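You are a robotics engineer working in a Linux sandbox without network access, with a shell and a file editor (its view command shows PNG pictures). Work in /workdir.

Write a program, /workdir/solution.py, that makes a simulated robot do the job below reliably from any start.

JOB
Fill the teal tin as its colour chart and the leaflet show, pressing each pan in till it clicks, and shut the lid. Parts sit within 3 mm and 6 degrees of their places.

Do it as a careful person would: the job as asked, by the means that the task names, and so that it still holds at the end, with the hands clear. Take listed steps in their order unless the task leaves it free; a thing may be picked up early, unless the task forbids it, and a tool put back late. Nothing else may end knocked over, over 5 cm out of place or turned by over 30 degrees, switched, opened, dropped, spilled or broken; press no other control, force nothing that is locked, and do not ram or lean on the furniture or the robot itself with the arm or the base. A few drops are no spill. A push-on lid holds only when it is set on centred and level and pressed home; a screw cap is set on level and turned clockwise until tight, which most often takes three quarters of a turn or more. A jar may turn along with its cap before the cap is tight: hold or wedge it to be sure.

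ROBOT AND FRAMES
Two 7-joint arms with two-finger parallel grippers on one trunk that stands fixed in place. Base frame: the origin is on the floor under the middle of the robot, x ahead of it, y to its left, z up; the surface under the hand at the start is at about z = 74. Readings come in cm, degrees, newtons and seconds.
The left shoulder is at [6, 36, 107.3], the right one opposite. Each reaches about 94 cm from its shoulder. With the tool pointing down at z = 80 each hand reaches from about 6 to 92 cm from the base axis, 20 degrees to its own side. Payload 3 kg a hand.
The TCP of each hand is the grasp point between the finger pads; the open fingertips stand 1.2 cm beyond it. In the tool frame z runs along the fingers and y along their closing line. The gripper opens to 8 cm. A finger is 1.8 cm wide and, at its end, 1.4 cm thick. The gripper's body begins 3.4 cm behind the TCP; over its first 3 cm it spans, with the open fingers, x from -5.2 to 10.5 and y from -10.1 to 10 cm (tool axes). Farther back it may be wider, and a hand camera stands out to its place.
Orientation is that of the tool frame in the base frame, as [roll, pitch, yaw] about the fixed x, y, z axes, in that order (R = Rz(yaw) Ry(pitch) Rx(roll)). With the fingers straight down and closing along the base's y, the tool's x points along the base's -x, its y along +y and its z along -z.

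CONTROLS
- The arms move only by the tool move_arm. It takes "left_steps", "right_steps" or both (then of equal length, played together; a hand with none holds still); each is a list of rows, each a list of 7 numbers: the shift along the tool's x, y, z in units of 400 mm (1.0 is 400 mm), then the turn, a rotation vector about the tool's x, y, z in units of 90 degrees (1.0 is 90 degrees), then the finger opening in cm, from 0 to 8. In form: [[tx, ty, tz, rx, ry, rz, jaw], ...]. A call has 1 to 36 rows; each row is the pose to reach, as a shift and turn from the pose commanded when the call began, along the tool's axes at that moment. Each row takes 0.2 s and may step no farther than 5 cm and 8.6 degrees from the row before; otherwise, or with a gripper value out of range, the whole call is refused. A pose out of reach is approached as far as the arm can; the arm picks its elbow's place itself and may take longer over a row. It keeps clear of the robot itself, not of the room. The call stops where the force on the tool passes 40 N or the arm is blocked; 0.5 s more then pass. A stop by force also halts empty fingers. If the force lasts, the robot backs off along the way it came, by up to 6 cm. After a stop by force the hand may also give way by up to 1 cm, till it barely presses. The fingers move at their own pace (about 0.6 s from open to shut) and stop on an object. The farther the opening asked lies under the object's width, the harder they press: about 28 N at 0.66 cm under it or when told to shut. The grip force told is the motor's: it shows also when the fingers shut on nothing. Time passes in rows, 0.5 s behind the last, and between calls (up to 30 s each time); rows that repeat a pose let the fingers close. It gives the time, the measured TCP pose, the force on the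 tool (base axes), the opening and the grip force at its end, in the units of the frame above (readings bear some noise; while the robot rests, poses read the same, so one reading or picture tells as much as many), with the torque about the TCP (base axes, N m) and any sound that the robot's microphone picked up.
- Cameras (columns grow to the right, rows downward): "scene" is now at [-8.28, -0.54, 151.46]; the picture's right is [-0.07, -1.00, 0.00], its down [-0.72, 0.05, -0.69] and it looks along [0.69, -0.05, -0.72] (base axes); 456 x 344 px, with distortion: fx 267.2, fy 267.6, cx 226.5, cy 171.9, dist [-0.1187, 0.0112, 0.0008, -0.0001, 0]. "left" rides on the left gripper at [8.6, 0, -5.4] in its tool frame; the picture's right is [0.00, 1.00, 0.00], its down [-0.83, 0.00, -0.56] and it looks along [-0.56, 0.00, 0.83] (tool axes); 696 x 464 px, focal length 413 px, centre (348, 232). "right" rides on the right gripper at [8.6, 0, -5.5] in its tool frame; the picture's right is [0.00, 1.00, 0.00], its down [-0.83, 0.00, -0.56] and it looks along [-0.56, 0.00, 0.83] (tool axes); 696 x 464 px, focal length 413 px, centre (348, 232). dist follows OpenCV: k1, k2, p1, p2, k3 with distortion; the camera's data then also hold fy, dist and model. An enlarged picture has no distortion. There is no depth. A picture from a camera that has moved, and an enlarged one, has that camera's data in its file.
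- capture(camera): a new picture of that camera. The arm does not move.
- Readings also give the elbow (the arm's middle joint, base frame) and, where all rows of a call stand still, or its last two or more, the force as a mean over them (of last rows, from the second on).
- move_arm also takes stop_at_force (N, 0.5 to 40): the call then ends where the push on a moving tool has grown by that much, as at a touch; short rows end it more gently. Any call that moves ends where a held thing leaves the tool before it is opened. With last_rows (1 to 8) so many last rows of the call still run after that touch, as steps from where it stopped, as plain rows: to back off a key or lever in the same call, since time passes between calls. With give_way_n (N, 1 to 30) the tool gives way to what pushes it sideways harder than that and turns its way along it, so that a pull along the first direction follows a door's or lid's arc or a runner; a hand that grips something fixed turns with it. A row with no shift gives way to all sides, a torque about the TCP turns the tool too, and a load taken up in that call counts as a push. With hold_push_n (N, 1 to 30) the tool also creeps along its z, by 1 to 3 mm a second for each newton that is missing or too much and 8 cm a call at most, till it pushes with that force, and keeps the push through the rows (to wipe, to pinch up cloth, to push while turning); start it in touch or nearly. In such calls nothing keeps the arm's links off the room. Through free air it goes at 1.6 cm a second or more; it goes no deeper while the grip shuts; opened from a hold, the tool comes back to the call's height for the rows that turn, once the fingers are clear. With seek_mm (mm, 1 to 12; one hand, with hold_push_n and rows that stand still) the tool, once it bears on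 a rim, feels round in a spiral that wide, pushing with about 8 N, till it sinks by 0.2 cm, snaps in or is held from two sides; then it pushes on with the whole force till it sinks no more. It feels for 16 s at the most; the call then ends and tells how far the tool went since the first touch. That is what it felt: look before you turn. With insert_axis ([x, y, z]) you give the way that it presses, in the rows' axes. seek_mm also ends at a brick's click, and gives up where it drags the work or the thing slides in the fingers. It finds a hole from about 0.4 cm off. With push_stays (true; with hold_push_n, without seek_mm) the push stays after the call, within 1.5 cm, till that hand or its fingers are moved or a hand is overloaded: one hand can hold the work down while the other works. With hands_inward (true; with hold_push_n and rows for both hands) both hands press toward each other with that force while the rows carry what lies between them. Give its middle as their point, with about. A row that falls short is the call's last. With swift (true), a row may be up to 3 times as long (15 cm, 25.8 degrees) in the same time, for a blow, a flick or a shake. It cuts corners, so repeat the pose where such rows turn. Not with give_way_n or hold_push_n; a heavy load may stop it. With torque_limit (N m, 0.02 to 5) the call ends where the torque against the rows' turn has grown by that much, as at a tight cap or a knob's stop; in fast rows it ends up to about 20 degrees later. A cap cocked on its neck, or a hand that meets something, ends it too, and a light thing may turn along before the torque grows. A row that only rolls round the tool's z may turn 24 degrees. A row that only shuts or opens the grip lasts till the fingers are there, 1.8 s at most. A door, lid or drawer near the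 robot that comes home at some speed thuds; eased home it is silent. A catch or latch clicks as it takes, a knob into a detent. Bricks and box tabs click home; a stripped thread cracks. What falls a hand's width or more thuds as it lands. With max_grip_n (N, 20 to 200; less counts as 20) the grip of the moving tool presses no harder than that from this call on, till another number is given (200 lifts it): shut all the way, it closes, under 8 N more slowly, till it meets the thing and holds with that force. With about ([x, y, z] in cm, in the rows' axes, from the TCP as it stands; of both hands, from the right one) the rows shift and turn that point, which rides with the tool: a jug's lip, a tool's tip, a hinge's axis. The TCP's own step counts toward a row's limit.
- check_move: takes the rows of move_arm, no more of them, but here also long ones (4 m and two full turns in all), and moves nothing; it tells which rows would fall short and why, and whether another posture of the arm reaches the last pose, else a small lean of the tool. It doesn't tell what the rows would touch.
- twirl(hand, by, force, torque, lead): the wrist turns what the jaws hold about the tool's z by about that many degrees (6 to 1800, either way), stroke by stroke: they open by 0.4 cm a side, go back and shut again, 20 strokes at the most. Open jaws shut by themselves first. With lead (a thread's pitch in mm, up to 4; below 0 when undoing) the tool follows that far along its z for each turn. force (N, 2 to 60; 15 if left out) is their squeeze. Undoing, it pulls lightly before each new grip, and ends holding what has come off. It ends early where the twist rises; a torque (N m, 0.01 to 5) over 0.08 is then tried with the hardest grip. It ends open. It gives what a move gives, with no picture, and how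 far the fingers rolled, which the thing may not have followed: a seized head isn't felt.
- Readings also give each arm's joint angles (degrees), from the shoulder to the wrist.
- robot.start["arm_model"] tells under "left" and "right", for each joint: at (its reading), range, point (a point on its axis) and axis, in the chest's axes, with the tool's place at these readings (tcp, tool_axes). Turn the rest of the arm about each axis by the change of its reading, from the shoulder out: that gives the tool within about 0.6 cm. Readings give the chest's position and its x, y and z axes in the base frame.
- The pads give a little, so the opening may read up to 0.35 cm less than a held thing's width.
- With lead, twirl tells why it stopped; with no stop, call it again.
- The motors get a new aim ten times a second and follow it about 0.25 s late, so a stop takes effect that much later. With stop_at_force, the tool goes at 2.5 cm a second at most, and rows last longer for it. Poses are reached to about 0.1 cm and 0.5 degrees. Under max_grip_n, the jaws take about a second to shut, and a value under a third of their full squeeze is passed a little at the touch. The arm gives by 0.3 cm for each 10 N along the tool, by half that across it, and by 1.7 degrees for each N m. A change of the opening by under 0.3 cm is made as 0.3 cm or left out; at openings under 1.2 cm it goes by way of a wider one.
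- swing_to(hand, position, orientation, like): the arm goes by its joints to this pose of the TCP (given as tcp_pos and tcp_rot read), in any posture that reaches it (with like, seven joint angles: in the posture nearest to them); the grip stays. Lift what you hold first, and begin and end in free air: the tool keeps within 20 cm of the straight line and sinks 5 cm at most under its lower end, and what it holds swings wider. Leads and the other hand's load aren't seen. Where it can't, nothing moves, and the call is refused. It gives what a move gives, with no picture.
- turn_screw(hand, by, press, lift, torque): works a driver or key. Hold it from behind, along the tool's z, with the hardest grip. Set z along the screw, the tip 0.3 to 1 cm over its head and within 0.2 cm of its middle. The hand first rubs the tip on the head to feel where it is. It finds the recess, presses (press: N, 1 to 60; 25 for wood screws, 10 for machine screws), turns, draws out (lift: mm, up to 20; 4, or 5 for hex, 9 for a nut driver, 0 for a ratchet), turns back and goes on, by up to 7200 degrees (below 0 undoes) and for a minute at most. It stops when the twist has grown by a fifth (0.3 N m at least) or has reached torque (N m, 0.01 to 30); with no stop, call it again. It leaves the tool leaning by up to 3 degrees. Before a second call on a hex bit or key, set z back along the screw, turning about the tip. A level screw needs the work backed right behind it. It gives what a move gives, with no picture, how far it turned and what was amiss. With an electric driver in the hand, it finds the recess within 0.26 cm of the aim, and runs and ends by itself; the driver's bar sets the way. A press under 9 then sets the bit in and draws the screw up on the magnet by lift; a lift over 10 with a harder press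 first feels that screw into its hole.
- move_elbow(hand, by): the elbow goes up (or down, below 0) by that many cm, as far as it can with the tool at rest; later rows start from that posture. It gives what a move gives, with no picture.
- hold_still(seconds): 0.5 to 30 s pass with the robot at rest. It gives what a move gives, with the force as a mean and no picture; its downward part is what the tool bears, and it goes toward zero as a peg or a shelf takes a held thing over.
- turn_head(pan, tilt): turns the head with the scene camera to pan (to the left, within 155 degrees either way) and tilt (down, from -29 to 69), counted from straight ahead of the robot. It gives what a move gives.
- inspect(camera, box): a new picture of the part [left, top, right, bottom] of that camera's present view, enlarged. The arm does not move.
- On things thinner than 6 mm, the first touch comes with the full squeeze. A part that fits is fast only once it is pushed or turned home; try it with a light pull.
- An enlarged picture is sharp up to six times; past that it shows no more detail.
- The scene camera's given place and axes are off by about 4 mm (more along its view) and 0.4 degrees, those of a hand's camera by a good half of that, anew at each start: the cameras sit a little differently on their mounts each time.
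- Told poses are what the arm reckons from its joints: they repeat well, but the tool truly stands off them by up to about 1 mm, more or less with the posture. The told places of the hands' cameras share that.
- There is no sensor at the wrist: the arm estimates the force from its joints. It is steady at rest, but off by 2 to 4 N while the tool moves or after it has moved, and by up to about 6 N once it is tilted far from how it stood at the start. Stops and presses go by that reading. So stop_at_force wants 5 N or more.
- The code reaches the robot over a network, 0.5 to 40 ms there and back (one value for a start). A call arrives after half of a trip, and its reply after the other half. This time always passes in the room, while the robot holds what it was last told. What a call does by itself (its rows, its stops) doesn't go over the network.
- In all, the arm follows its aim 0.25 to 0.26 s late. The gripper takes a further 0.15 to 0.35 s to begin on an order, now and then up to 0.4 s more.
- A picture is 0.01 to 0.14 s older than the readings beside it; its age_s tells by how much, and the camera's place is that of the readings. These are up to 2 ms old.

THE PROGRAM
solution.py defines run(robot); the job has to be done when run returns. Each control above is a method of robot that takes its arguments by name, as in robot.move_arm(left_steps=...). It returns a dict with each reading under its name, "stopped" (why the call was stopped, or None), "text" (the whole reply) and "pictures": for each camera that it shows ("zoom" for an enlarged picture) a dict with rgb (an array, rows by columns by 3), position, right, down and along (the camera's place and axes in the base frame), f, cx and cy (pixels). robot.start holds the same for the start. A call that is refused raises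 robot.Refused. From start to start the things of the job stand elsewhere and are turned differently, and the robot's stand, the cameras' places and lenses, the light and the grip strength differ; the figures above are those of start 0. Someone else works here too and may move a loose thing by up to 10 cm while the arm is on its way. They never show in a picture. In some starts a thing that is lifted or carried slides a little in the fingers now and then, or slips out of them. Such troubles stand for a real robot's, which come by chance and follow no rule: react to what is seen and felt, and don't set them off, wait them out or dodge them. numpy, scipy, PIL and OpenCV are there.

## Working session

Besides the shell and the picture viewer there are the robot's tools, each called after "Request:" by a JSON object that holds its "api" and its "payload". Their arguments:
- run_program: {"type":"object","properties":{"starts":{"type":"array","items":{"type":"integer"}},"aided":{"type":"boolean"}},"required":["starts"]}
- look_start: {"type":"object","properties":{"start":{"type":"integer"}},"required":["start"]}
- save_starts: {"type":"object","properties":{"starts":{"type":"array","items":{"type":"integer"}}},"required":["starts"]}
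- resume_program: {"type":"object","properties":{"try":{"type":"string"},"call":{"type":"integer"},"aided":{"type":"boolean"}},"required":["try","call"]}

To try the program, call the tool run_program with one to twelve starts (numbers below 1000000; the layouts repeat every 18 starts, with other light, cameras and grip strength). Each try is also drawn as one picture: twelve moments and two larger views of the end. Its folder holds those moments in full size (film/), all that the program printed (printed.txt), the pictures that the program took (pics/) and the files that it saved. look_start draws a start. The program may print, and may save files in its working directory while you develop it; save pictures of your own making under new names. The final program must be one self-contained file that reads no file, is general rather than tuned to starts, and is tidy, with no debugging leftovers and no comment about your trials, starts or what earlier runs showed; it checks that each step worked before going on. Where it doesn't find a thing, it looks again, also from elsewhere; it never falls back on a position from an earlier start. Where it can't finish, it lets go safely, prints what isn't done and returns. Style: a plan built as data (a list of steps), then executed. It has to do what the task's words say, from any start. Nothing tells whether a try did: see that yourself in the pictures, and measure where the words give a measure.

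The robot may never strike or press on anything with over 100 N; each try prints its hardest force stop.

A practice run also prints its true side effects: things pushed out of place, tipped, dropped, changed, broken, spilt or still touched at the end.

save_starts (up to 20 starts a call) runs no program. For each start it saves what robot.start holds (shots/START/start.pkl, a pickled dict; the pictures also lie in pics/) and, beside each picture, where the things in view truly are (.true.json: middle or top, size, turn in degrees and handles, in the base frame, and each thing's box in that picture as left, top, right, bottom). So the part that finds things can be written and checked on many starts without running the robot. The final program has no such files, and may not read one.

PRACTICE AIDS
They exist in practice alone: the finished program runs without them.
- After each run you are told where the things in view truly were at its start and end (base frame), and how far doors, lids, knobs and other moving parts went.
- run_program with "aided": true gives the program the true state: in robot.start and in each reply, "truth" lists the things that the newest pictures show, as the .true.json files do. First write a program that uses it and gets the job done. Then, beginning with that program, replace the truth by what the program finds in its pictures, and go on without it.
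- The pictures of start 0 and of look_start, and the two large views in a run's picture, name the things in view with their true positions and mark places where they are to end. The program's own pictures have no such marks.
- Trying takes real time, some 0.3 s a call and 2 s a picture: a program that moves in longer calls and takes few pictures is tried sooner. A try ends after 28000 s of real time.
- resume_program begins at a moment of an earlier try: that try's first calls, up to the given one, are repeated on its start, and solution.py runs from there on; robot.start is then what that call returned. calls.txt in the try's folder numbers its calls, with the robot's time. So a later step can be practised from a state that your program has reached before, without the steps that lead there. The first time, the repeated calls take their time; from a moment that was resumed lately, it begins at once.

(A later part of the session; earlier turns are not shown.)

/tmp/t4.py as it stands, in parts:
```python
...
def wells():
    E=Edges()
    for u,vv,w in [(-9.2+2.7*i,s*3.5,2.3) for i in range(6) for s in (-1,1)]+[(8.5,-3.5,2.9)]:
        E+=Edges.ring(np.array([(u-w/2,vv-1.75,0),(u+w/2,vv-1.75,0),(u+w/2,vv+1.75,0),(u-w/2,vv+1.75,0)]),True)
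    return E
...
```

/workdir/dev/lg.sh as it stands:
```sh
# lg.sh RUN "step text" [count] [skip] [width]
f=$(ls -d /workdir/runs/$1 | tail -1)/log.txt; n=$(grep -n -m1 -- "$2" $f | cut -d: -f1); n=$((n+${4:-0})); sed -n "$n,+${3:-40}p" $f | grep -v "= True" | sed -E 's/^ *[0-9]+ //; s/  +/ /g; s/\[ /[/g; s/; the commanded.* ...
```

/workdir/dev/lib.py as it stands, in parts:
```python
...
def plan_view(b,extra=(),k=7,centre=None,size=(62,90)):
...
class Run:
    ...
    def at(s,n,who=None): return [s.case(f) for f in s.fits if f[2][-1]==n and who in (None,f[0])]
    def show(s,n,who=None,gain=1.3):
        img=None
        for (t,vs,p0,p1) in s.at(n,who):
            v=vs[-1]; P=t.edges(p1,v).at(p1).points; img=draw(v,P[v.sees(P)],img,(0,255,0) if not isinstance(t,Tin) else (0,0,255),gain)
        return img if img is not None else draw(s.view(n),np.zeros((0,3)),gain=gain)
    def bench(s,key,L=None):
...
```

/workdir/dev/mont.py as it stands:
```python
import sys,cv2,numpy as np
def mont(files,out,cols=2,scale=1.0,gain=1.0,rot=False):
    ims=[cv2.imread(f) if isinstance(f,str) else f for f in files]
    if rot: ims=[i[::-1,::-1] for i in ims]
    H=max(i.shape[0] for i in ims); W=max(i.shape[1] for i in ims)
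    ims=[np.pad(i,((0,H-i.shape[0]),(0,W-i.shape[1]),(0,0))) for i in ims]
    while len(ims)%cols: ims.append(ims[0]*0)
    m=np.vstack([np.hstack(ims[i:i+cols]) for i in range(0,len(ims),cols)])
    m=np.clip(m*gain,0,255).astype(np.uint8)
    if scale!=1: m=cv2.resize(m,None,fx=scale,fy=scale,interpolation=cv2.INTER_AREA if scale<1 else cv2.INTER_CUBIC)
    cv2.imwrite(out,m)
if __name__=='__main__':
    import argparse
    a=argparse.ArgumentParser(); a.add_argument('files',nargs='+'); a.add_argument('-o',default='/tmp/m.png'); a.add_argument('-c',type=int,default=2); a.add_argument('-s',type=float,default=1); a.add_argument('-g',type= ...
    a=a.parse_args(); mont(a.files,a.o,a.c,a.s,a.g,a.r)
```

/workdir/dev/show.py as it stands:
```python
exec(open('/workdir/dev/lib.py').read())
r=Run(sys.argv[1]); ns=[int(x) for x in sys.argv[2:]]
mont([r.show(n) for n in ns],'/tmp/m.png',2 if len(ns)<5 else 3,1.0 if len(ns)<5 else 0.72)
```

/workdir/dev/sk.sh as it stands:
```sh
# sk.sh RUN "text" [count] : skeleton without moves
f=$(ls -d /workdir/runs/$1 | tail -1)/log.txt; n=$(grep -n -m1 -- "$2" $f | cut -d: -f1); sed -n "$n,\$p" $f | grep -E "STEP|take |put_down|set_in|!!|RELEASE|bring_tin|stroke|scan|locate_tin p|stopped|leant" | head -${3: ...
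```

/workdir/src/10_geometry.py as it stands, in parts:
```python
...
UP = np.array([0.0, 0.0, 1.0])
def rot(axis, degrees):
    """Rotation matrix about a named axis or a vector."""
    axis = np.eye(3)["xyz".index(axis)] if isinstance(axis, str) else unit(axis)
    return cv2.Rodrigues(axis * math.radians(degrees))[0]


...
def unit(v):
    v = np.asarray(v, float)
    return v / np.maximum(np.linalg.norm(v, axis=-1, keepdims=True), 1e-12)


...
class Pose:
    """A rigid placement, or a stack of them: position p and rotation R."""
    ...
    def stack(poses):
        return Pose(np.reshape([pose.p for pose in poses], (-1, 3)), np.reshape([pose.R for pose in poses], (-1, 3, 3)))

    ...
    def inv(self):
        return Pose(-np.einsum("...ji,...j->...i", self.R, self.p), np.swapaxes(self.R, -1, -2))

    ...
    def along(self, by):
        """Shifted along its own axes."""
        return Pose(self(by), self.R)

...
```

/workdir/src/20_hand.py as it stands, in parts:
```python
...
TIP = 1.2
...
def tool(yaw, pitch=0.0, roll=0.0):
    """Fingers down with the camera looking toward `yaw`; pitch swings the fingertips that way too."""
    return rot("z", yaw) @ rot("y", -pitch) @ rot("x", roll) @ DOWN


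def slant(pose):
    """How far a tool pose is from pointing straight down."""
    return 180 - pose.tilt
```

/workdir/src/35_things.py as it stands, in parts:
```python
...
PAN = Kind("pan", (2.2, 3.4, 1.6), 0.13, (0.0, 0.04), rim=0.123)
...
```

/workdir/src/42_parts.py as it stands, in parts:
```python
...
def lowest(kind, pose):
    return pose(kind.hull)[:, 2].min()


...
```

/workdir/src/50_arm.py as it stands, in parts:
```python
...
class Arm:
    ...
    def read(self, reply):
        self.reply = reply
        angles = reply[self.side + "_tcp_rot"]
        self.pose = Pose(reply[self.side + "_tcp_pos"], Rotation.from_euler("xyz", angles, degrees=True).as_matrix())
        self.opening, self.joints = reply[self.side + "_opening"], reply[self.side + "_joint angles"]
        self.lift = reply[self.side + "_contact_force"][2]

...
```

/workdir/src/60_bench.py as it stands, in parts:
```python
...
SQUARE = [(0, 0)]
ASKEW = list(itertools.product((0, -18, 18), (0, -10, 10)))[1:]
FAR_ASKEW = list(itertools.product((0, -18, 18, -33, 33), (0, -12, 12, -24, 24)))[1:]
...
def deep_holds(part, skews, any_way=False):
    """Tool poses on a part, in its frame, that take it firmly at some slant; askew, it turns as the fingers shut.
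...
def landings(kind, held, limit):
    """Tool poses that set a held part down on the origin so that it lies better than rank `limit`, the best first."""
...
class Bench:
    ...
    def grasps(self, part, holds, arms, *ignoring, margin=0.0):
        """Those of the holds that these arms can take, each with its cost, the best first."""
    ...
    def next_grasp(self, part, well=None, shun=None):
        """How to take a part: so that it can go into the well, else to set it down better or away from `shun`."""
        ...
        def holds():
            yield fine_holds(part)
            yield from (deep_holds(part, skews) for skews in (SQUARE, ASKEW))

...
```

```bash
cd /workdir && cat src/50_arm.py
```

```text
# ---------------------------------------------------------------- the arms

EASY_POSTURE = [0.0, -30.0, 0.0, 150.0, 0.0, 60.0, 0.0]


class Trouble(Exception):
    """Something did not go as meant; the step is taken up again from what is then seen."""


class Arm:
    """One arm: its reach, its moves and its camera."""

    def __init__(self, robot, side):
        self.robot, self.side = robot, side
        self.read(robot.start)
        self.jaw = WIDE
        self.lens = LENS.p
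        self.frame = View(robot.start["pictures"][side])
        model = robot.start["arm_model"][side]
        chest = Pose(robot.start["chest position"], np.transpose(robot.start["chest axes"]))
        joints, last_axis = chest(model["point"]), chest.R @ model["axis"][6]
        self.shoulder = joints[1]
        self.span = np.linalg.norm(joints[3] - joints[1]) + np.linalg.norm(joints[4] - joints[3])
        self.length = (chest(model["tcp"]) - joints[5]) @ self.pose.R[:, 2]
        self.offset = np.linalg.norm(np.cross(joints[6] - joints[5], last_axis))
        self.twist_range = np.ptp(model["range"][6]) / 2
        self.twist_middle = 0.0
        sense = -np.sign(last_axis @ self.pose.R[:, 2])
        self.twist_middle = self.posture(self.pose)[1] + sense * (np.mean(model["range"][6]) - model["at"][6])
        self.outward = np.sign(self.shoulder[1])
        self.rest = Pose(self.shoulder + (32, 4 * self.outward, 0), DOWN)

    @property
    def twisted(self):
        """Whether the upper arm has rolled over, which takes the joints near their ends."""
        return abs(self.joints[2]) > 90

    @property
    def parked(self):
        return self.pose.gap(self.rest)[0] < 2.0 and not self.twisted

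    def read(self, reply):
        self.reply = reply
        angles = reply[self.side + "_tcp_rot"]
        self.pose = Pose(reply[self.side + "_tcp_pos"], Rotation.from_euler("xyz", angles, degrees=True).as_matrix())
        self.opening, self.joints = reply[self.side + "_opening"], reply[self.side + "_joint angles"]
        self.lift = reply[self.side + "_contact_force"][2]

    # --- what it can do

    def posture(self, pose):
        """Where the wrist stands for a tool pose, and how far the last joint is off its middle."""
        inward = unit(pose.inv()(self.shoulder) * (1, 1, 0))
        return pose(self.offset * inward - self.length * UP), wrap(heading(inward) - self.twist_middle)

    def reaches(self, pose, spare=0.0):
        """Whether the wrist is neither too far out nor twisted too far, and clear of the trunk and the resting hand."""
        wrist, twist = self.posture(pose)
        way = wrist - self.shoulder
        stretch, fold, apart = (np.linalg.norm(v, axis=-1) for v in (
            way, np.maximum(way, (-np.inf, -np.inf, 0)), pose.p[..., :2] - self.rest.p[:2] * (1, -1)))
        clear = (fold > 28 + spare) & (apart > 20 + spare)
        return clear & (stretch < self.span - 1.2 - spare) & (abs(twist) < self.twist_range - 12 - 3 * spare)

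    def body(self):
        """The room that the hand and the wrist now take."""
        return (PALM + fingers(self.opening)).at(self.pose) + WRIST.at(Pose(self.posture(self.pose)[0], self.pose.R))

    def headroom(self, poses, obstacles):
        """The gap that the palm and the wrist keep at each pose of a stack."""
        return np.minimum(PALM.clearances(poses, obstacles),
                          WRIST.clearances(Pose(self.posture(poses)[0], poses.R), obstacles))

    def room(self, poses, jaw, obstacles, spare=0.5):
        """For each pose of a stack the gap that the hand keeps, up to 1 cm; below zero where it won't do."""
        room, fit = np.full(len(poses.p), -1.0), self.reaches(poses, spare)
        poses, half = poses[fit], np.outer(np.broadcast_to(jaw, len(fit))[fit], (0, 0.5, 0))
        tips = (finger.clearances(poses.along(side * half), obstacles, 1.0) for side, finger in FINGERS.items())
        room[fit] = np.minimum(self.headroom(poses, obstacles) - 0.5, np.minimum(*tips))
        return room

    def between(self, a, b, step=4.0, turn=7.5):
        """Poses from a on to b, turning the way round that the wrist allows."""
        lean_a, lean_b = (turn_onto(-UP, p.R[:, 2]) for p in (a, b))
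        yaw_a, yaw_b = (heading(-(lean.T @ p.R)[:, 0]) for lean, p in ((lean_a, a), (lean_b, b)))
        by_wrist = self.posture(b)[1] - self.posture(a)[1]
        sweep = by_wrist + wrap(yaw_b - yaw_a - by_wrist)
        lean_a, lean_b = rotvec(lean_a), rotvec(lean_b)
        turning = abs(sweep) + np.linalg.norm(lean_b - lean_a)
        count = max(1, math.ceil(np.linalg.norm(b.p - a.p) / step), math.ceil(turning / turn))
        return [Pose(a.p + s * (b.p - a.p), from_rotvec(lean_a + s * (lean_b - lean_a)) @ tool(yaw_a + s * sweep))
                for s in np.arange(1, count + 1) / count]

    def route(self, goal, obstacles, riding):
        """The lowest free way to the goal, as corner poses; `riding` are the boxes of the fingers and their load."""
        def gap(poses):
            return min(self.headroom(poses, obstacles).min(), riding.clearances(poses, obstacles).min())

        start = self.pose
        at_ends = gap(Pose.stack([start, goal])) - 0.05
        for margin, rise, slanting in itertools.product((0.9, 0.5, 0.2), (0, 2, 4.5, 8, 12, 17, 23), (False, True)):
            top = max(start.p[2], goal.p[2]) if rise == 0 else min(start.p[2], goal.p[2]) + rise
            a, b = (p.shifted((p.R[:, 2] / p.R[2, 2] if slanting else UP) * max(0.0, top - p.p[2])) for p in (start, goal))
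            middle = self.between(a, b, step=np.linalg.norm(b.p - a.p) / 1.9 + 1e-3, turn=1e3)[0]
            detours = [[], [Pose(a.p, b.R)], [Pose(b.p, a.R)]]
            detours += [[middle.shifted(by)] for by in ((-9, 0, 0), (0, 9, 0), (0, -9, 0), (-18, 0, 0))]
            for detour in detours:
                corners = [start, a, *detour, b, goal]
                poses = Pose.stack([p for leg in zip(corners, corners[1:]) for p in self.between(*leg, step=1.5)])
                at_start = np.linalg.norm(poses.p - start.p, axis=1) < 2
                if (self.reaches(poses, -0.8) | at_start).all() and gap(poses) >= min(margin, at_ends):
                    return corners[1:]
        raise Trouble(f"the {self.side} hand finds no free way")

    # --- moving

    def order(self, control, **arguments):
        """Calls a control that moves the arm; tells why it was stopped, if it was."""
        try:
            self.read(control(**arguments))
        except self.robot.Refused as refusal:
            raise Trouble(f"a move of the {self.side} hand was refused: {refusal}") from refusal
        return self.reply["stopped"]

    def play(self, poses, **options):
        """Sends poses, given in the tool's present frame, as the rows of one call."""
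        rows = [[float(x) for x in (*(p.p / 40), *(rotvec(p.R) / 90), self.jaw)] for p in poses]
        return self.order(self.robot.move_arm, **{self.side + "_steps": rows}, **options)

    def follow(self, poses, **options):
        """Runs through poses in free air and comes to rest at the last."""
        poses, here = poses + poses[-1:], self.pose
        for first in range(0, len(poses), 20):
            rows = poses[first:first + 20]
            if self.play([here.inv() @ p for p in rows], **options):
                raise Trouble(f"the {self.side} hand was {self.reply['stopped'].split(';')[0]}")
            here = rows[-1]

    def move(self, goal, step=4.0, **options):
        """Straight to a pose."""
        self.follow(self.between(self.pose, goal, step), **options)
        self.arrive(goal)

    def arrive(self, goal):
        if self.pose.gap(goal)[0] > 0.45 or self.pose.gap(goal)[1] > 2.5:
            raise Trouble(f"the {self.side} hand does not get to its place")

    def travel(self, goal, obstacles, load, jaw):
        """To a pose round all obstacles; an empty hand may set its fingers on the way."""
        jaw = self.jaw if jaw is None else jaw
        poses, here = [], self.pose
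        for corner in self.route(goal, obstacles, fingers(self.opening) + (load if len(load) else fingers(jaw))):
            if max(here.gap(corner)) > 0.05:
                poses += poses[-1:] + self.between(here, corner, 3.0 if len(load) else 4.5)
                here = corner
        self.jaw = jaw
        for first in range(0, max(len(poses), 1), 16):
            leg = poses[first:first + 16] or [goal]
            self.follow(self.between(self.pose, leg[0], 4.8, 8.2) + leg[1:])
            self.lift_elbow()
        self.arrive(goal)

    def lift_elbow(self):
        """Left to itself the elbow wanders aside, toward the walls and the ends of the joints."""
        if abs(np.sin(np.radians(self.joints[1:3])).prod()) > 0.2:
            with suppress(Trouble):
                self.order(self.robot.move_elbow, hand=self.side, by=20)

    def lay_by(self):
        """A pose high over the hand's present way, from which the arm can swing to its rest."""
        way = self.outward * min(0.0, self.outward * heading(self.pose.p - self.shoulder))
        return Pose(self.shoulder + 56 * rot("z", way)[:, 0], tool(way))

    def swing_to_rest(self):
        angles = Rotation.from_matrix(self.rest.R).as_euler("xyz", degrees=True)
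        self.order(self.robot.swing_to, hand=self.side, position=self.rest.p.tolist(), orientation=angles.tolist(),
                   like=EASY_POSTURE)
        self.arrive(self.rest)

    def nudge(self, shift, step=0.3, **options):
        """Shifts the commanded pose by a vector in base axes; tells whether the move was stopped."""
        count = max(1, math.ceil(np.linalg.norm(shift) / step))
        shares = np.minimum(np.arange(1, count + 3) / count, 1)
        return self.play([Pose(s * (shift @ self.pose.R)) for s in shares], **options)

    def trim(self, point, goal, within):
        """Brings a point of the tool over a goal by plain shifts, which the play in the wrist does not upset."""
        for _ in range(4):
            off = (goal - self.pose(point)) * (1, 1, 0)
            if np.linalg.norm(off) < within:
                return
            self.nudge(off)

    def grip(self, jaw):
        self.jaw = float(np.clip(jaw, 0, WIDE))
        for _ in range(3):
            before = self.opening
            self.play([Pose()] * 3)
            if abs(self.opening - self.jaw) < 0.2 or abs(self.opening - before) < 0.05:
                return
            if self.jaw == 0 and self.reply[self.side + "_grip_force"] > 15:
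                return

    def heard(self, *sounds):
        lines = [line for line in self.reply["text"].splitlines() if line.startswith("heard")]
        return any(sound in line for line in lines for sound in sounds)

    # --- looking

    def see(self, point=None, width=None, box=None):
        """A picture from the hand's camera: all of its view, a box of it, or `width` cm round a point."""
        if point is not None:
            self.frame.camera = self.pose @ LENS
            box = self.frame.box(point, width)
        box = box or [0.0, 0.0, *map(float, self.frame.size)]
        view = View(self.robot.inspect(camera=self.side, box=box)["pictures"]["zoom"])
        view.tool = Pose(self.pose.p, view.camera.R @ LENS.R.T)
        view.camera = Pose(view.tool(self.lens), view.camera.R)
        view.hidden = fingers(self.opening).grown(0.08).at(view.tool)
        return view

    def find_lens(self):
        """Measures where the camera truly sits, from how it sees the fingers."""
        self.grip(WIDE)
        edges = finger_edges(self.opening)
        views = [self.see(self.pose((0.5, side * (self.opening / 2 + 0.6), 0.3)), 4.6) for side in (-1, 1)]
        for view in views:
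            view.camera, view.hidden = Pose(self.lens, LENS.R), Boxes()
        tries = [fit_edges(edges, Pose(start), views, (0.35, 0.15, 0.06), (0.3,) * 3 + (0.01,) * 3)
                 for start in itertools.product((-0.2, 0.2), repeat=3)]
        best = max(tries, key=lambda fit: fit.score)
        if best.score > 0.5:
            self.lens = self.lens - best.pose.p
        return best.score > 0.5
```

```bash
cd /workdir && sh dev/lg.sh 025_start74 'STEP set in the front row, pan 5' 34 0 190; ls -d runs/*start2 runs/*start20 runs/*start38 2>/dev/null; sh dev/sk.sh '022_start38' 'STEP set in the front row, pan 5' 8 170;  python dev/show.py 025_start74 630 645 657 && cp /tmp/m.png /tmp/c8_d.png
```

```text
c627 #### STEP set in the front row, pan 5
c627 fill front row, pan 5
c627 take pan([84.45 -1.2 75.01] y95.7 t29.0)[0.57 0.6 0.66] G(right ([-0.36 0.66 1.85] y-6.7 t22.2) 5.3)
c628 . r 17 [60.36 -8.46 79.54] [158.9 5.3 169.5] F [-1. -1. -2.] o 5.28
c629 . r 17 [82.82 -4.68 79.56] [165.4 -42.1 87.2] F [-1. -1. -4.] o 5.28
c630 . r 2 [82.89 -4.68 78.89] [165.3 -42.1 87.2] F [-1. -1. -3.] o 5.28
c630 check right pan([84.45 -1.2 75.01] y95.7 t29.0)[0.57 0.6 0.66]
c631 check p631 ([84.17 -1.26 75.17] y94.2 t28.1) s0.95 n202) d [-0.28 -0.05 0.16] 1.6
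c632 . r 2 [83.11 -3.55 78. ] [166.8 -41.1 85.2] F [-2. -0. -3.] o 5.28
c633 . r 6 [83.57 -2.55 76.58] [166.8 -41.1 85.2] F [-1. -3. -2.] o 5.28
c634 . r 3 [83.57 -2.55 76.58] [166.8 -41.1 85.2] F [-1. -3. -2.] o 0.0
c634 !! take the pan has slipped from the fingers
c634 !! fill the pan has slipped from the fingers
c634 recover
c635 . r 5 [83.6 -2.56 79.59] [166.8 -41.1 85.2] F [-1. -2. -2.] o 0.0
c635 fill front row, pan 5
c635 find_all
c635 scan [83.57 -2.55 75. ] 0
c636 . r 17 [75.92 -13.49 98.08] [157.5 -11.8 130.9] F [0. -3. -3.] o 7.97
c637 . r 15 [74.72 -6.41 97.94] [179.9 -2. -156.7] F [-0. -1. -2.] o 7.97
c640 check right pan([85.71 -1.15 75.06] y90.1 t33.5)
c641 check p641 ([85.71 -1.14 75.05] y90.1 t33.5) s0.96 n202) d [0. 0. -0.01] 0.1
c643 take pan([85.71 -1.14 75.05] y90.1 t33.5)[0.57 0.61 0.66] G(right ([-0.22 0.66 1.87] y-6.6 t20.4) 4.7)
c644 . r 17 [74.91 -15.74 97.97] [155.6 -15.3 121.9] F [-1. -2. -2.] o 4.67
c645 . r 16 [83.82 -4.5 79.08] [166.3 -42. 81.2] F [1. -2. -3.] o 4.67
c645 check right pan([85.71 -1.14 75.05] y90.1 t33.5)[0.57 0.61 0.66]
c646 check p646 ([85.66 -0.96 75.19] y90.4 t38.5) s0.72 n202) d [-0.05 0.18 0.14] 5.1
c647 . r 2 [84.45 -3.47 77.69] [167.6 -47.3 80.7] F [-2. -2. -4.] o 4.67
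c648 . r 6 [85. -2.29 76.52] [167.6 -47.3 80.8] F [0. -3. -3.] o 4.67
c649 . r 3 [85.09 -2.31 76.58] [167.6 -47.3 80.8] F [-1. -2. -3.] o 0.0
c649 !! take the pan has slipped from the fingers
c649 !! fill the pan has slipped from the fingers
runs/010_start20
runs/013_start20
runs/017_start38
runs/018_start38
runs/022_start38
c503 #### STEP set in the front row, pan 5
c503 take pan([84.16 -1.43 75. ] y94.9 t28.9)[0.55 0.58 0.63] G(right ([0.62 0.64 1.39] y99.8 t32.7) 4.0)
c511 put_down front row, pan 5
c514 RELEASE front row, pan 5 [-9.43 -14.55 -0.12] yaw -65.8 tilt 0.2 held [0.17 0.09 1.84]
c517 take pan([75.47 3.08 75.47] y118.3 t0.0)[0.55 0.58 0.64] G(left ([0. 0. 1.2] y-90.0 t0.0) 3.5)
c527 set_in front row, pan 5 ([67.2 -12.08 77.25] y95.3 t0.5)
c539 RELEASE front row, pan 5 [-0.06 0.1 0.37] yaw -0.1 tilt 0.3 held [-0. -0.01 1.22]
c543 #### STEP press in the front row, pan 5Traceback (most recent call last):
  File "/workdir/dev/show.py", line 3, in <module>
    mont([r.show(n) for n in ns],'/tmp/m.png',2 if len(ns)<5 else 3,1.0 if len(ns)<5 else 0.72)
          ~~~~~~^^^
  File "<string>", line 69, in show
  File "<string>", line 56, in view
KeyError: 630
```

```bash
cd /workdir && python dev/show.py 025_start74 631 641 646 && cp /tmp/m.png /tmp/c8_d.png; cat src/20_hand.py; python - <<'E'
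exec(open('/workdir/dev/lib.py').read())
r=Run('025_start74'); b=r.bench('set in the front row, pan 5')
cv2.imwrite('/tmp/c8_e.png',np.hstack([plan_view(r.bench('bring the tin within reach')),plan_view(b)]))
E
```

```text
# ---------------------------------------------------------------- the hand

DOWN = np.diag([-1.0, 1.0, -1.0])
TIP = 1.2
WIDE = 8.0
LENS = Pose((8.58, 0.0, -5.5), np.column_stack([(0, 1, 0), unit((-0.827, 0, -0.562)), unit((-0.562, 0, 0.827))]))
LENS_SLANT = angle_between(LENS.R[:, 2], UP)
PALM = Boxes.spans((-3.2, 3.2, -10.2, 10.2, -10.0, -3.4), (-5.3, -3.0, -1.8, 1.8, -8.5, -3.5),
                   (3.0, 10.6, -1.4, 1.4, -10.0, -3.4), (-5.5, 5.5, -5.5, 5.5, -27.0, -10.0))
WRIST = Boxes.spans((-6.0, 6.0) * 3)
FINGERS = {side: Boxes.spans((-0.92, 0.92, 0, 1.42 * side, -0.6, TIP), (-1.05, 1.05, 0, 2.7 * side, -3.5, -0.6))
           for side in (-1, 1)}


def fingers(jaw):
    return Boxes.union([finger.at(Pose((0, side * jaw / 2, 0))) for side, finger in FINGERS.items()])


def finger_edges(jaw):
    """Edges of the finger pads that the hand's camera sees, in the tool frame."""
    edges = Edges()
    for side, (x, y), (tip_x, tip_z), (top_y, top_z) in ((-1, (0.917, 0.957), (0.869, 0.974), (0.817, -0.613)),
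                                                         (1, (0.914, 0.930), (0.626, 1.179), (0.788, -0.617))):
        def at(px, py, pz):
            return px, side * (jaw / 2 + py), pz
        fine = dict(step=0.05, trim=0.0)
        edges += Edges.line(at(x, y, -0.4), at(x, y, 0.8), (0, side, 0), **fine)
        edges += Edges.line(at(tip_x, 0.25, tip_z), at(tip_x, 0.8, tip_z), (0, 0, 1), signed=0, **fine)
        edges += Edges.line(at(0.6, top_y, top_z), at(-0.6, top_y, top_z), (0, side, 0), **fine)
    return edges


def tool(yaw, pitch=0.0, roll=0.0):
    """Fingers down with the camera looking toward `yaw`; pitch swings the fingertips that way too."""
    return rot("z", yaw) @ rot("y", -pitch) @ rot("x", roll) @ DOWN


def slant(pose):
    """How far a tool pose is from pointing straight down."""
    return 180 - pose.tilt
```

View /tmp/c8_d.png

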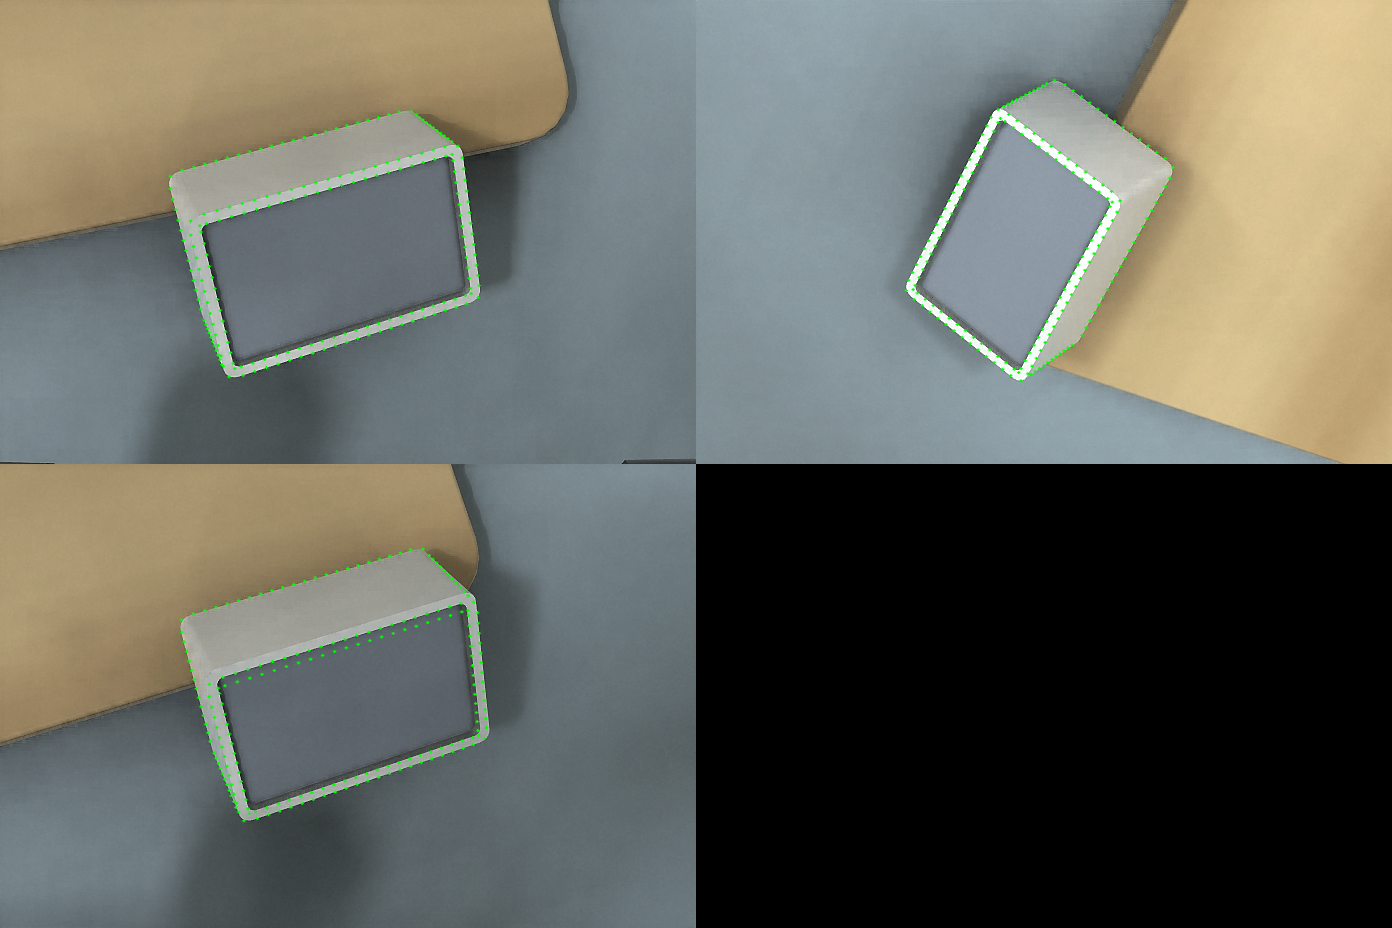

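View /tmp/c8_e.png

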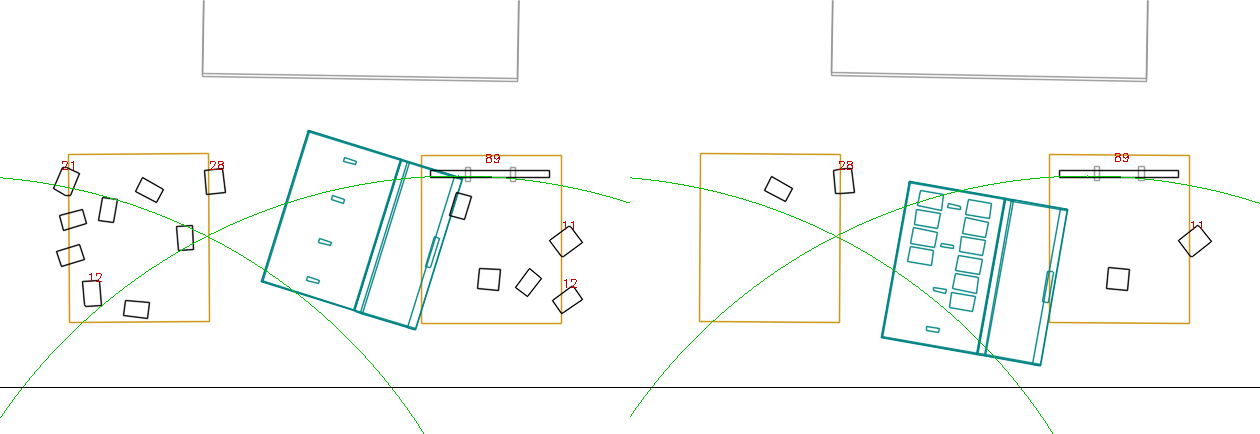

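```bash
cd /workdir && cat > /tmp/bite.py <<'E'
exec(open('/workdir/dev/lib.py').read())
def bite(kind, holds):
    x, y, z = np.moveaxis((kind.hull - holds.p[:, None]) @ holds.R, -1, 0)
    depths = np.where(abs(x) < 0.9, TIP - z, -1.0)
    y=y-(y.max(1,keepdims=True)+y.min(1,keepdims=True))/2
    return np.min([np.where(side * y > 0.6 * y.max(1, keepdims=True), depths, -1.0).max(1) for side in (-1, 1)], 0)
for run in ('025_start74','022_start38'):
    r=Run(run); b=r.bench('set in the front row, pan 5')
    part=min(b.parts,key=lambda p:np.linalg.norm(p.pose.p-(84.3,-1.2,75))); print(run,part.pose.p,part.pose.tilt,b.table)
    well=b.tin.wells[10]
    for name,sk in (('sq',SQUARE),('ask',ASKEW),('far',FAR_ASKEW)):
        gs=b.grasps(part,deep_holds(part,sk),b.arms)
        print(name,len(gs))
        rows=[(c,g,bite(PAN,Pose.stack([g.hold]))[0]) for c,g in gs]
        for c,g,bt in rows[:8]+sorted(rows,key=lambda r:-r[2])[:4]:
            P=part.pose@g.hold; L=landings(PAN,g.hold.inv(),1)[:1]
            print('  %.1f'%c,g.arm.side,g.hold.p.round(2),'line',g.hold.R[:,1].round(2),'slant %.0f'%slant(P),'bite %.2f'%bt,'land',[round(l[0]) for l in L])
    g=b.next_grasp(part,well); print('chosen',g.hold.p,bite(PAN,Pose.stack([g.hold])))
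E
python /tmp/bite.py; cat dev/plansim.py
```

```text
025_start74 [84.448 -1.203 75.012] 28.984029556654363 73.99956619136896
sq 0
ask 3
  17.6 right [-0.05  0.58  1.77] line [-0.18 -0.94  0.3 ] slant 35 bite -0.15 land [0]
  18.5 right [-0.36  0.66  1.85] line [-0.18 -0.94  0.3 ] slant 44 bite -0.15 land [0]
  18.9 right [-0.36  0.66  1.85] line [-0.18 -0.94  0.3 ] slant 44 bite -0.15 land [0]
  17.6 right [-0.05  0.58  1.77] line [-0.18 -0.94  0.3 ] slant 35 bite -0.15 land [0]
  18.5 right [-0.36  0.66  1.85] line [-0.18 -0.94  0.3 ] slant 44 bite -0.15 land [0]
  18.9 right [-0.36  0.66  1.85] line [-0.18 -0.94  0.3 ] slant 44 bite -0.15 land [0]
far 18
  14.1 right [0.91 1.01 1.26] line [-0.87  0.3   0.39] slant 34 bite -0.42 land [23]
  14.7 right [0.91 1.01 1.26] line [-0.87  0.3   0.39] slant 34 bite -0.42 land [23]
  15.4 right [0.63 1.02 1.42] line [-0.91 -0.01  0.41] slant 34 bite -0.41 land [24]
  16.0 right [0.35 0.93 1.57] line [-0.87 -0.31  0.38] slant 34 bite 0.11 land [22]
  16.0 right [0.63 1.02 1.42] line [-0.91 -0.01  0.41] slant 34 bite -0.41 land [24]
  16.6 right [0.35 0.93 1.57] line [-0.87 -0.31  0.38] slant 34 bite 0.11 land [22]
  16.9 right [0.97 1.32 1.14] line [-0.87  0.3   0.39] slant 43 bite -0.33 land [23]
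  17.2 right [1.26 1.2  0.98] line [-0.77  0.54  0.34] slant 43 bite -0.58 land [23]
  16.0 right [0.35 0.93 1.57] line [-0.87 -0.31  0.38] slant 34 bite 0.11 land [22]
  16.6 right [0.35 0.93 1.57] line [-0.87 -0.31  0.38] slant 34 bite 0.11 land [22]
  16.9 right [0.97 1.32 1.14] line [-0.87  0.3   0.39] slant 43 bite -0.33 land [23]
  17.5 right [0.97 1.32 1.14] line [-0.87  0.3   0.39] slant 43 bite -0.33 land [23]
chosen [-0.051  0.575  1.768] [-0.147]
022_start38 [84.157 -1.426 74.999] 28.886129405631095 74.03830221686964
sq 0
ask 2
  16.8 right [-0.06  0.58  1.77] line [-0.18 -0.94  0.3 ] slant 35 bite -0.14 land [0]
  17.2 right [-0.06  0.58  1.77] line [-0.18 -0.94  0.3 ] slant 35 bite -0.14 land [0]
  16.8 right [-0.06  0.58  1.77] line [-0.18 -0.94  0.3 ] slant 35 bite -0.14 land [0]
  17.2 right [-0.06  0.58  1.77] line [-0.18 -0.94  0.3 ] slant 35 bite -0.14 land [0]
far 20
  11.5 right [0.63 0.66 1.43] line [ 0.91  0.   -0.41] slant 23 bite -0.47 land [24]
  12.1 right [0.63 0.66 1.43] line [ 0.91  0.   -0.41] slant 23 bite -0.47 land [24]
  12.3 right [0.64 0.69 1.43] line [-0.91 -0.    0.41] slant 24 bite -0.47 land [24]
  12.9 right [0.45 0.62 1.53] line [-0.87 -0.31  0.38] slant 24 bite 0.13 land [23]
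  13.0 right [0.64 0.69 1.43] line [-0.91 -0.    0.41] slant 24 bite -0.47 land [24]
  13.6 right [0.45 0.62 1.53] line [-0.87 -0.31  0.38] slant 24 bite 0.13 land [23]
  15.0 right [0.91 1.03 1.25] line [-0.87  0.31  0.38] slant 34 bite -0.41 land [23]
  15.1 right [0.35 0.94 1.56] line [-0.87 -0.31  0.38] slant 34 bite 0.11 land [23]
  12.9 right [0.45 0.62 1.53] line [-0.87 -0.31  0.38] slant 24 bite 0.13 land [23]
  13.6 right [0.45 0.62 1.53] line [-0.87 -0.31  0.38] slant 24 bite 0.13 land [23]
  15.1 right [0.35 0.94 1.56] line [-0.87 -0.31  0.38] slant 34 bite 0.11 land [23]
  15.8 right [0.35 0.94 1.56] line [-0.87 -0.31  0.38] slant 34 bite 0.11 land [23]
chosen [-0.059  0.576  1.768] [-0.143]
exec(open('/workdir/dev/lib.py').read())
B=pickle.load(open('/workdir/dev/benches.pkl','rb'))
names='yellow orange red pink purple blue teal green beige brown grey black eraser gold brush'.split()
class R_: pass
def bench(L):
    r=R_(); r.start=pickle.load(open(f'/workdir/shots/{L}/start.pkl','rb')); arms=[Arm(r,s) for s in ('left','right')]
    for a in arms: a.pose=a.rest
    o=B[L]; b=Bench(arms,74.0); b.boards=[Pose(*x) for x in o['boards']]; e=Pose(*o['edge']); b.edge=e.along(e.inv()(np.mean([x.p for x in b.boards],0))*(0,1,0)); b.walls=BEYOND_TABLE.at(b.edge); b.leaflet=Pose(*o['leaflet']); b.tin.pose=Pose(*o['tin'])
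    for n,k,p in o['parts']:
        q=Part({x.name:x for x in (*KINDS,BRUSH)}[k],Pose(*p)); q.name=n; b.parts.append(q)
    return b
def stage(b,p,g,w,shun=None):
    p.tried.append(g.hold); held=g.hold.inv(); l=b.landing(g.arm,p,held,max(1,min(2,upright_rank(p.kind,p.pose.R))),w,shun) or b.landing(g.arm,p,held,4,None,shun); ly=l@held
    p.pose=at_rest(p.kind,ly,lowest(p.kind,ly)-0.12)
    return '>%s'%('%d'%ly.tilt if ly.tilt>3 else '')
if __name__=='__main__':
  for L in eval(sys.argv[1]):
    b=bench(L); t0=time.time(); line=[]
    free=[p for p in b.parts if b.can_take(p,b.tin,*b.parts)]; line.append(str([p.name for p in b.parts if p not in free]))
    if not b.workable(0.5,free):
        m=b.tin_shift(free)
        if m: line.append('SHIFT %s %s %.0f'%(m[0].arm.side,(m[1].p-b.tin.pose.p).round(1),wrap(m[1].yaw-b.tin.pose.yaw))); b.tin.pose=m[1]
        else: line.append('NOSHIFT!')
    line.append('(%.1fs)'%(time.time()-t0))
    for n,w in zip(names,b.tin.wells):
        p=[p for p in b.parts if n in p.name][0]; s=''; takers=b.setters(w)
        for _ in range(4):
            g=b.next_grasp(p,w) if takers else None
            if not g:
                o=b.blocker(p); g=o and b.next_grasp(o,shun=p)
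                if g: s+='[%s%s]'%(o.name,stage(b,o,g,None,p)); continue
                g=b.any_grasp(p)
                if g: s+='ANY'+stage(b,p,g,w); continue
                s+='!!NONE'; break
            sl=slant(p.pose@g.hold); s+=g.arm.side[0].upper()+('%d'%sl if sl>4 else '')
            ax=abs(g.hold.R[:,1]).max(); s+='~' if ax<0.99 and not p.kind.round else ''
            if b.entry(g.arm,w,g.hold.inv()): break
            s+=stage(b,p,g,w)
        b.parts.remove(p); w.filled=True; line.append(s)
    lp=b.lid_push(); line.append('lid %s %d'%(lp[0].side,slant(lp[1][0])) if lp else 'NOLID!')
    print(L,' '.join(line),'%.1fs'%(time.time()-t0),flush=True)
```

```bash
cd /workdir && cat > /tmp/bite2.py <<'E'
exec(open('/tmp/bite.py').read().split('for run in')[0])
r=Run('025_start74'); b=r.bench('set in the front row, pan 5')
part=min(b.parts,key=lambda p:np.linalg.norm(p.pose.p-(84.3,-1.2,75))); part.pose=Pose((84.2,-1.24,75.17),part.pose.R)
print(b.arms[0].length,b.arms[0].span,b.arms[0].offset,b.boards[0].p,b.boards[1].p, lowest(PAN,part.pose))
axes=part.pose.R
for spin in range(0,360,90):
    across=axes@rot('z',spin)[:,0]; down=unit(across[2]*across-UP); H=[];M=[]
    for yaw,roll,pitch in itertools.product((0,-9,9,-18,18,-27,27),(0,-8,8,-16,16,-24,24,-32,32),(0,12,23,-12,-24,-34,-43)):
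        R=rot('z',yaw)@np.column_stack([np.cross(across,down),across,down])@rot('x',roll)@rot('y',-pitch)
        for back,sx in itertools.product(np.arange(0.4,2.1,0.15),(0,-0.5,0.5)):
            H.append(Pose(part.pose.p,R).along((sx,0,-back))); M.append((yaw,roll,pitch,round(back,2),sx))
    holds=part.pose.inv()@Pose.stack(H); bt=bite(PAN,holds); keep=np.nonzero(bt>0.1)[0]
    gs=b.grasps(part,holds[keep],b.arms); key={tuple(np.r_[holds.p[i],holds.R[i].ravel()].round(4)):i for i in keep}
    rows={}
    for c,g in gs:
        i=key[tuple(np.r_[g.hold.p,g.hold.R.ravel()].round(4))]; k=(g.arm.side,)+M[i][:2]+(M[i][4]!=0,)
        if k not in rows or bt[i]>rows[k][0]: rows[k]=(round(bt[i],2),M[i],g.arm.side)
    print('spin',spin,len(gs))
    for v in sorted(rows.values(),key=lambda v:-v[0]+0.02*math.hypot(*v[1][:2]))[:9]: print('   ',float(v[0]),tuple(map(float,v[1])),v[2])
E
python /tmp/bite2.py
```

```text
20.694404553303876 71.93382781600141 8.799145419779991 [76.296  9.268 74.589] [ 76.175 -40.647  74.579] 73.91950183125398
spin 0 18
    0.52 (18.0, 24.0, 23.0, 1.3, 0.5) right
    0.24 (9.0, 24.0, 23.0, 1.15, 0.5) right
    0.32 (-27.0, 16.0, 23.0, 1.6, -0.5) right
    0.32 (-27.0, 16.0, 23.0, 1.6, 0.0) right
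    0.15 (0.0, 24.0, 23.0, 1.3, 0.5) right
spin 90 0
spin 180 101
    1.04 (18.0, -24.0, -34.0, 0.7, 0.5) right
    0.52 (18.0, -24.0, -34.0, 1.45, 0.0) right
    0.32 (0.0, -24.0, -24.0, 1.15, -0.5) right
    0.56 (-27.0, -24.0, -34.0, 1.15, 0.5) left
    0.45 (-27.0, -16.0, -24.0, 1.45, 0.5) right
    0.45 (-27.0, -16.0, -24.0, 1.45, 0.0) right
    0.42 (-18.0, -24.0, -34.0, 0.7, 0.5) right
    0.27 (9.0, -24.0, -24.0, 1.15, -0.5) right
    0.22 (18.0, -16.0, -24.0, 1.75, 0.0) right
spin 270 9
    0.28 (-18.0, -8.0, -43.0, 1.6, 0.0) right
    0.15 (-18.0, -8.0, -34.0, 1.6, -0.5) right
    0.23 (18.0, -16.0, 23.0, 1.9, 0.0) left
    0.22 (27.0, -16.0, 23.0, 1.9, 0.0) left
    0.22 (27.0, -16.0, 23.0, 1.9, 0.5) left
```

```bash
cd /workdir && sh dev/lg.sh 025_start8 'take brush(\[70' 16 0 190; sh dev/sk.sh '025_start75' 'STEP set in the brush' 14 170; python - <<'E'
exec(open('/workdir/dev/lib.py').read())
r=Run('025_start75'); b=r.bench('end'); r2=Run('025_start8'); b2=r2.bench('end')
t,vs,p0,p1=r2.at(692)[-1]; print((vs[0].tool.inv()@p1).p,(vs[0].tool.inv()@p1).R)
cv2.imwrite('/tmp/c8_f.png',np.vstack([np.hstack([plan_view(b),plan_view(b2)]),cv2.resize(np.hstack([r2.show(688) if 688 in r2.files else r2.show(692),r2.show(692)]),(1260,420))]))
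E
```

```text
c870 #### STEP set in the brush
c870 take brush([70.57 -40.42 76.13] y-0.1 t90.0) G(right ([0. 0.9 0. ] y90.0 t90.0) 2.3)
c877 set_in brush ([64.83 -17.1 77.28] y96.8 t3.0)
c886 !! set_in the brush has slipped from the fingers
c886 !! fill the brush has slipped from the fingers
c887 scan [64.84 -17.06 74.99] 0
c894 scan [63.32 9.48 74.99] 0
c902 scan [61.25 -40.45 74.99] 0
c910 scan [64.84 -17.06 74.99] 60
c916 scan [63.32 9.48 74.99] 60
c924 scan [61.25 -40.45 74.99] 60
c932 scan [64.77 -17.05 74.99] 0
c942 scan [50.19 -15.76 74.99] 0
c948 scan [50.19 -37.76 74.99] 0
[0.875 0.01  1.256] [[ 0.01   0.279  0.96 ]
 [ 1.     0.    -0.011]
 [-0.003  0.96  -0.279]]sed: -e expression #1, char 6: invalid usage of line address 0
```

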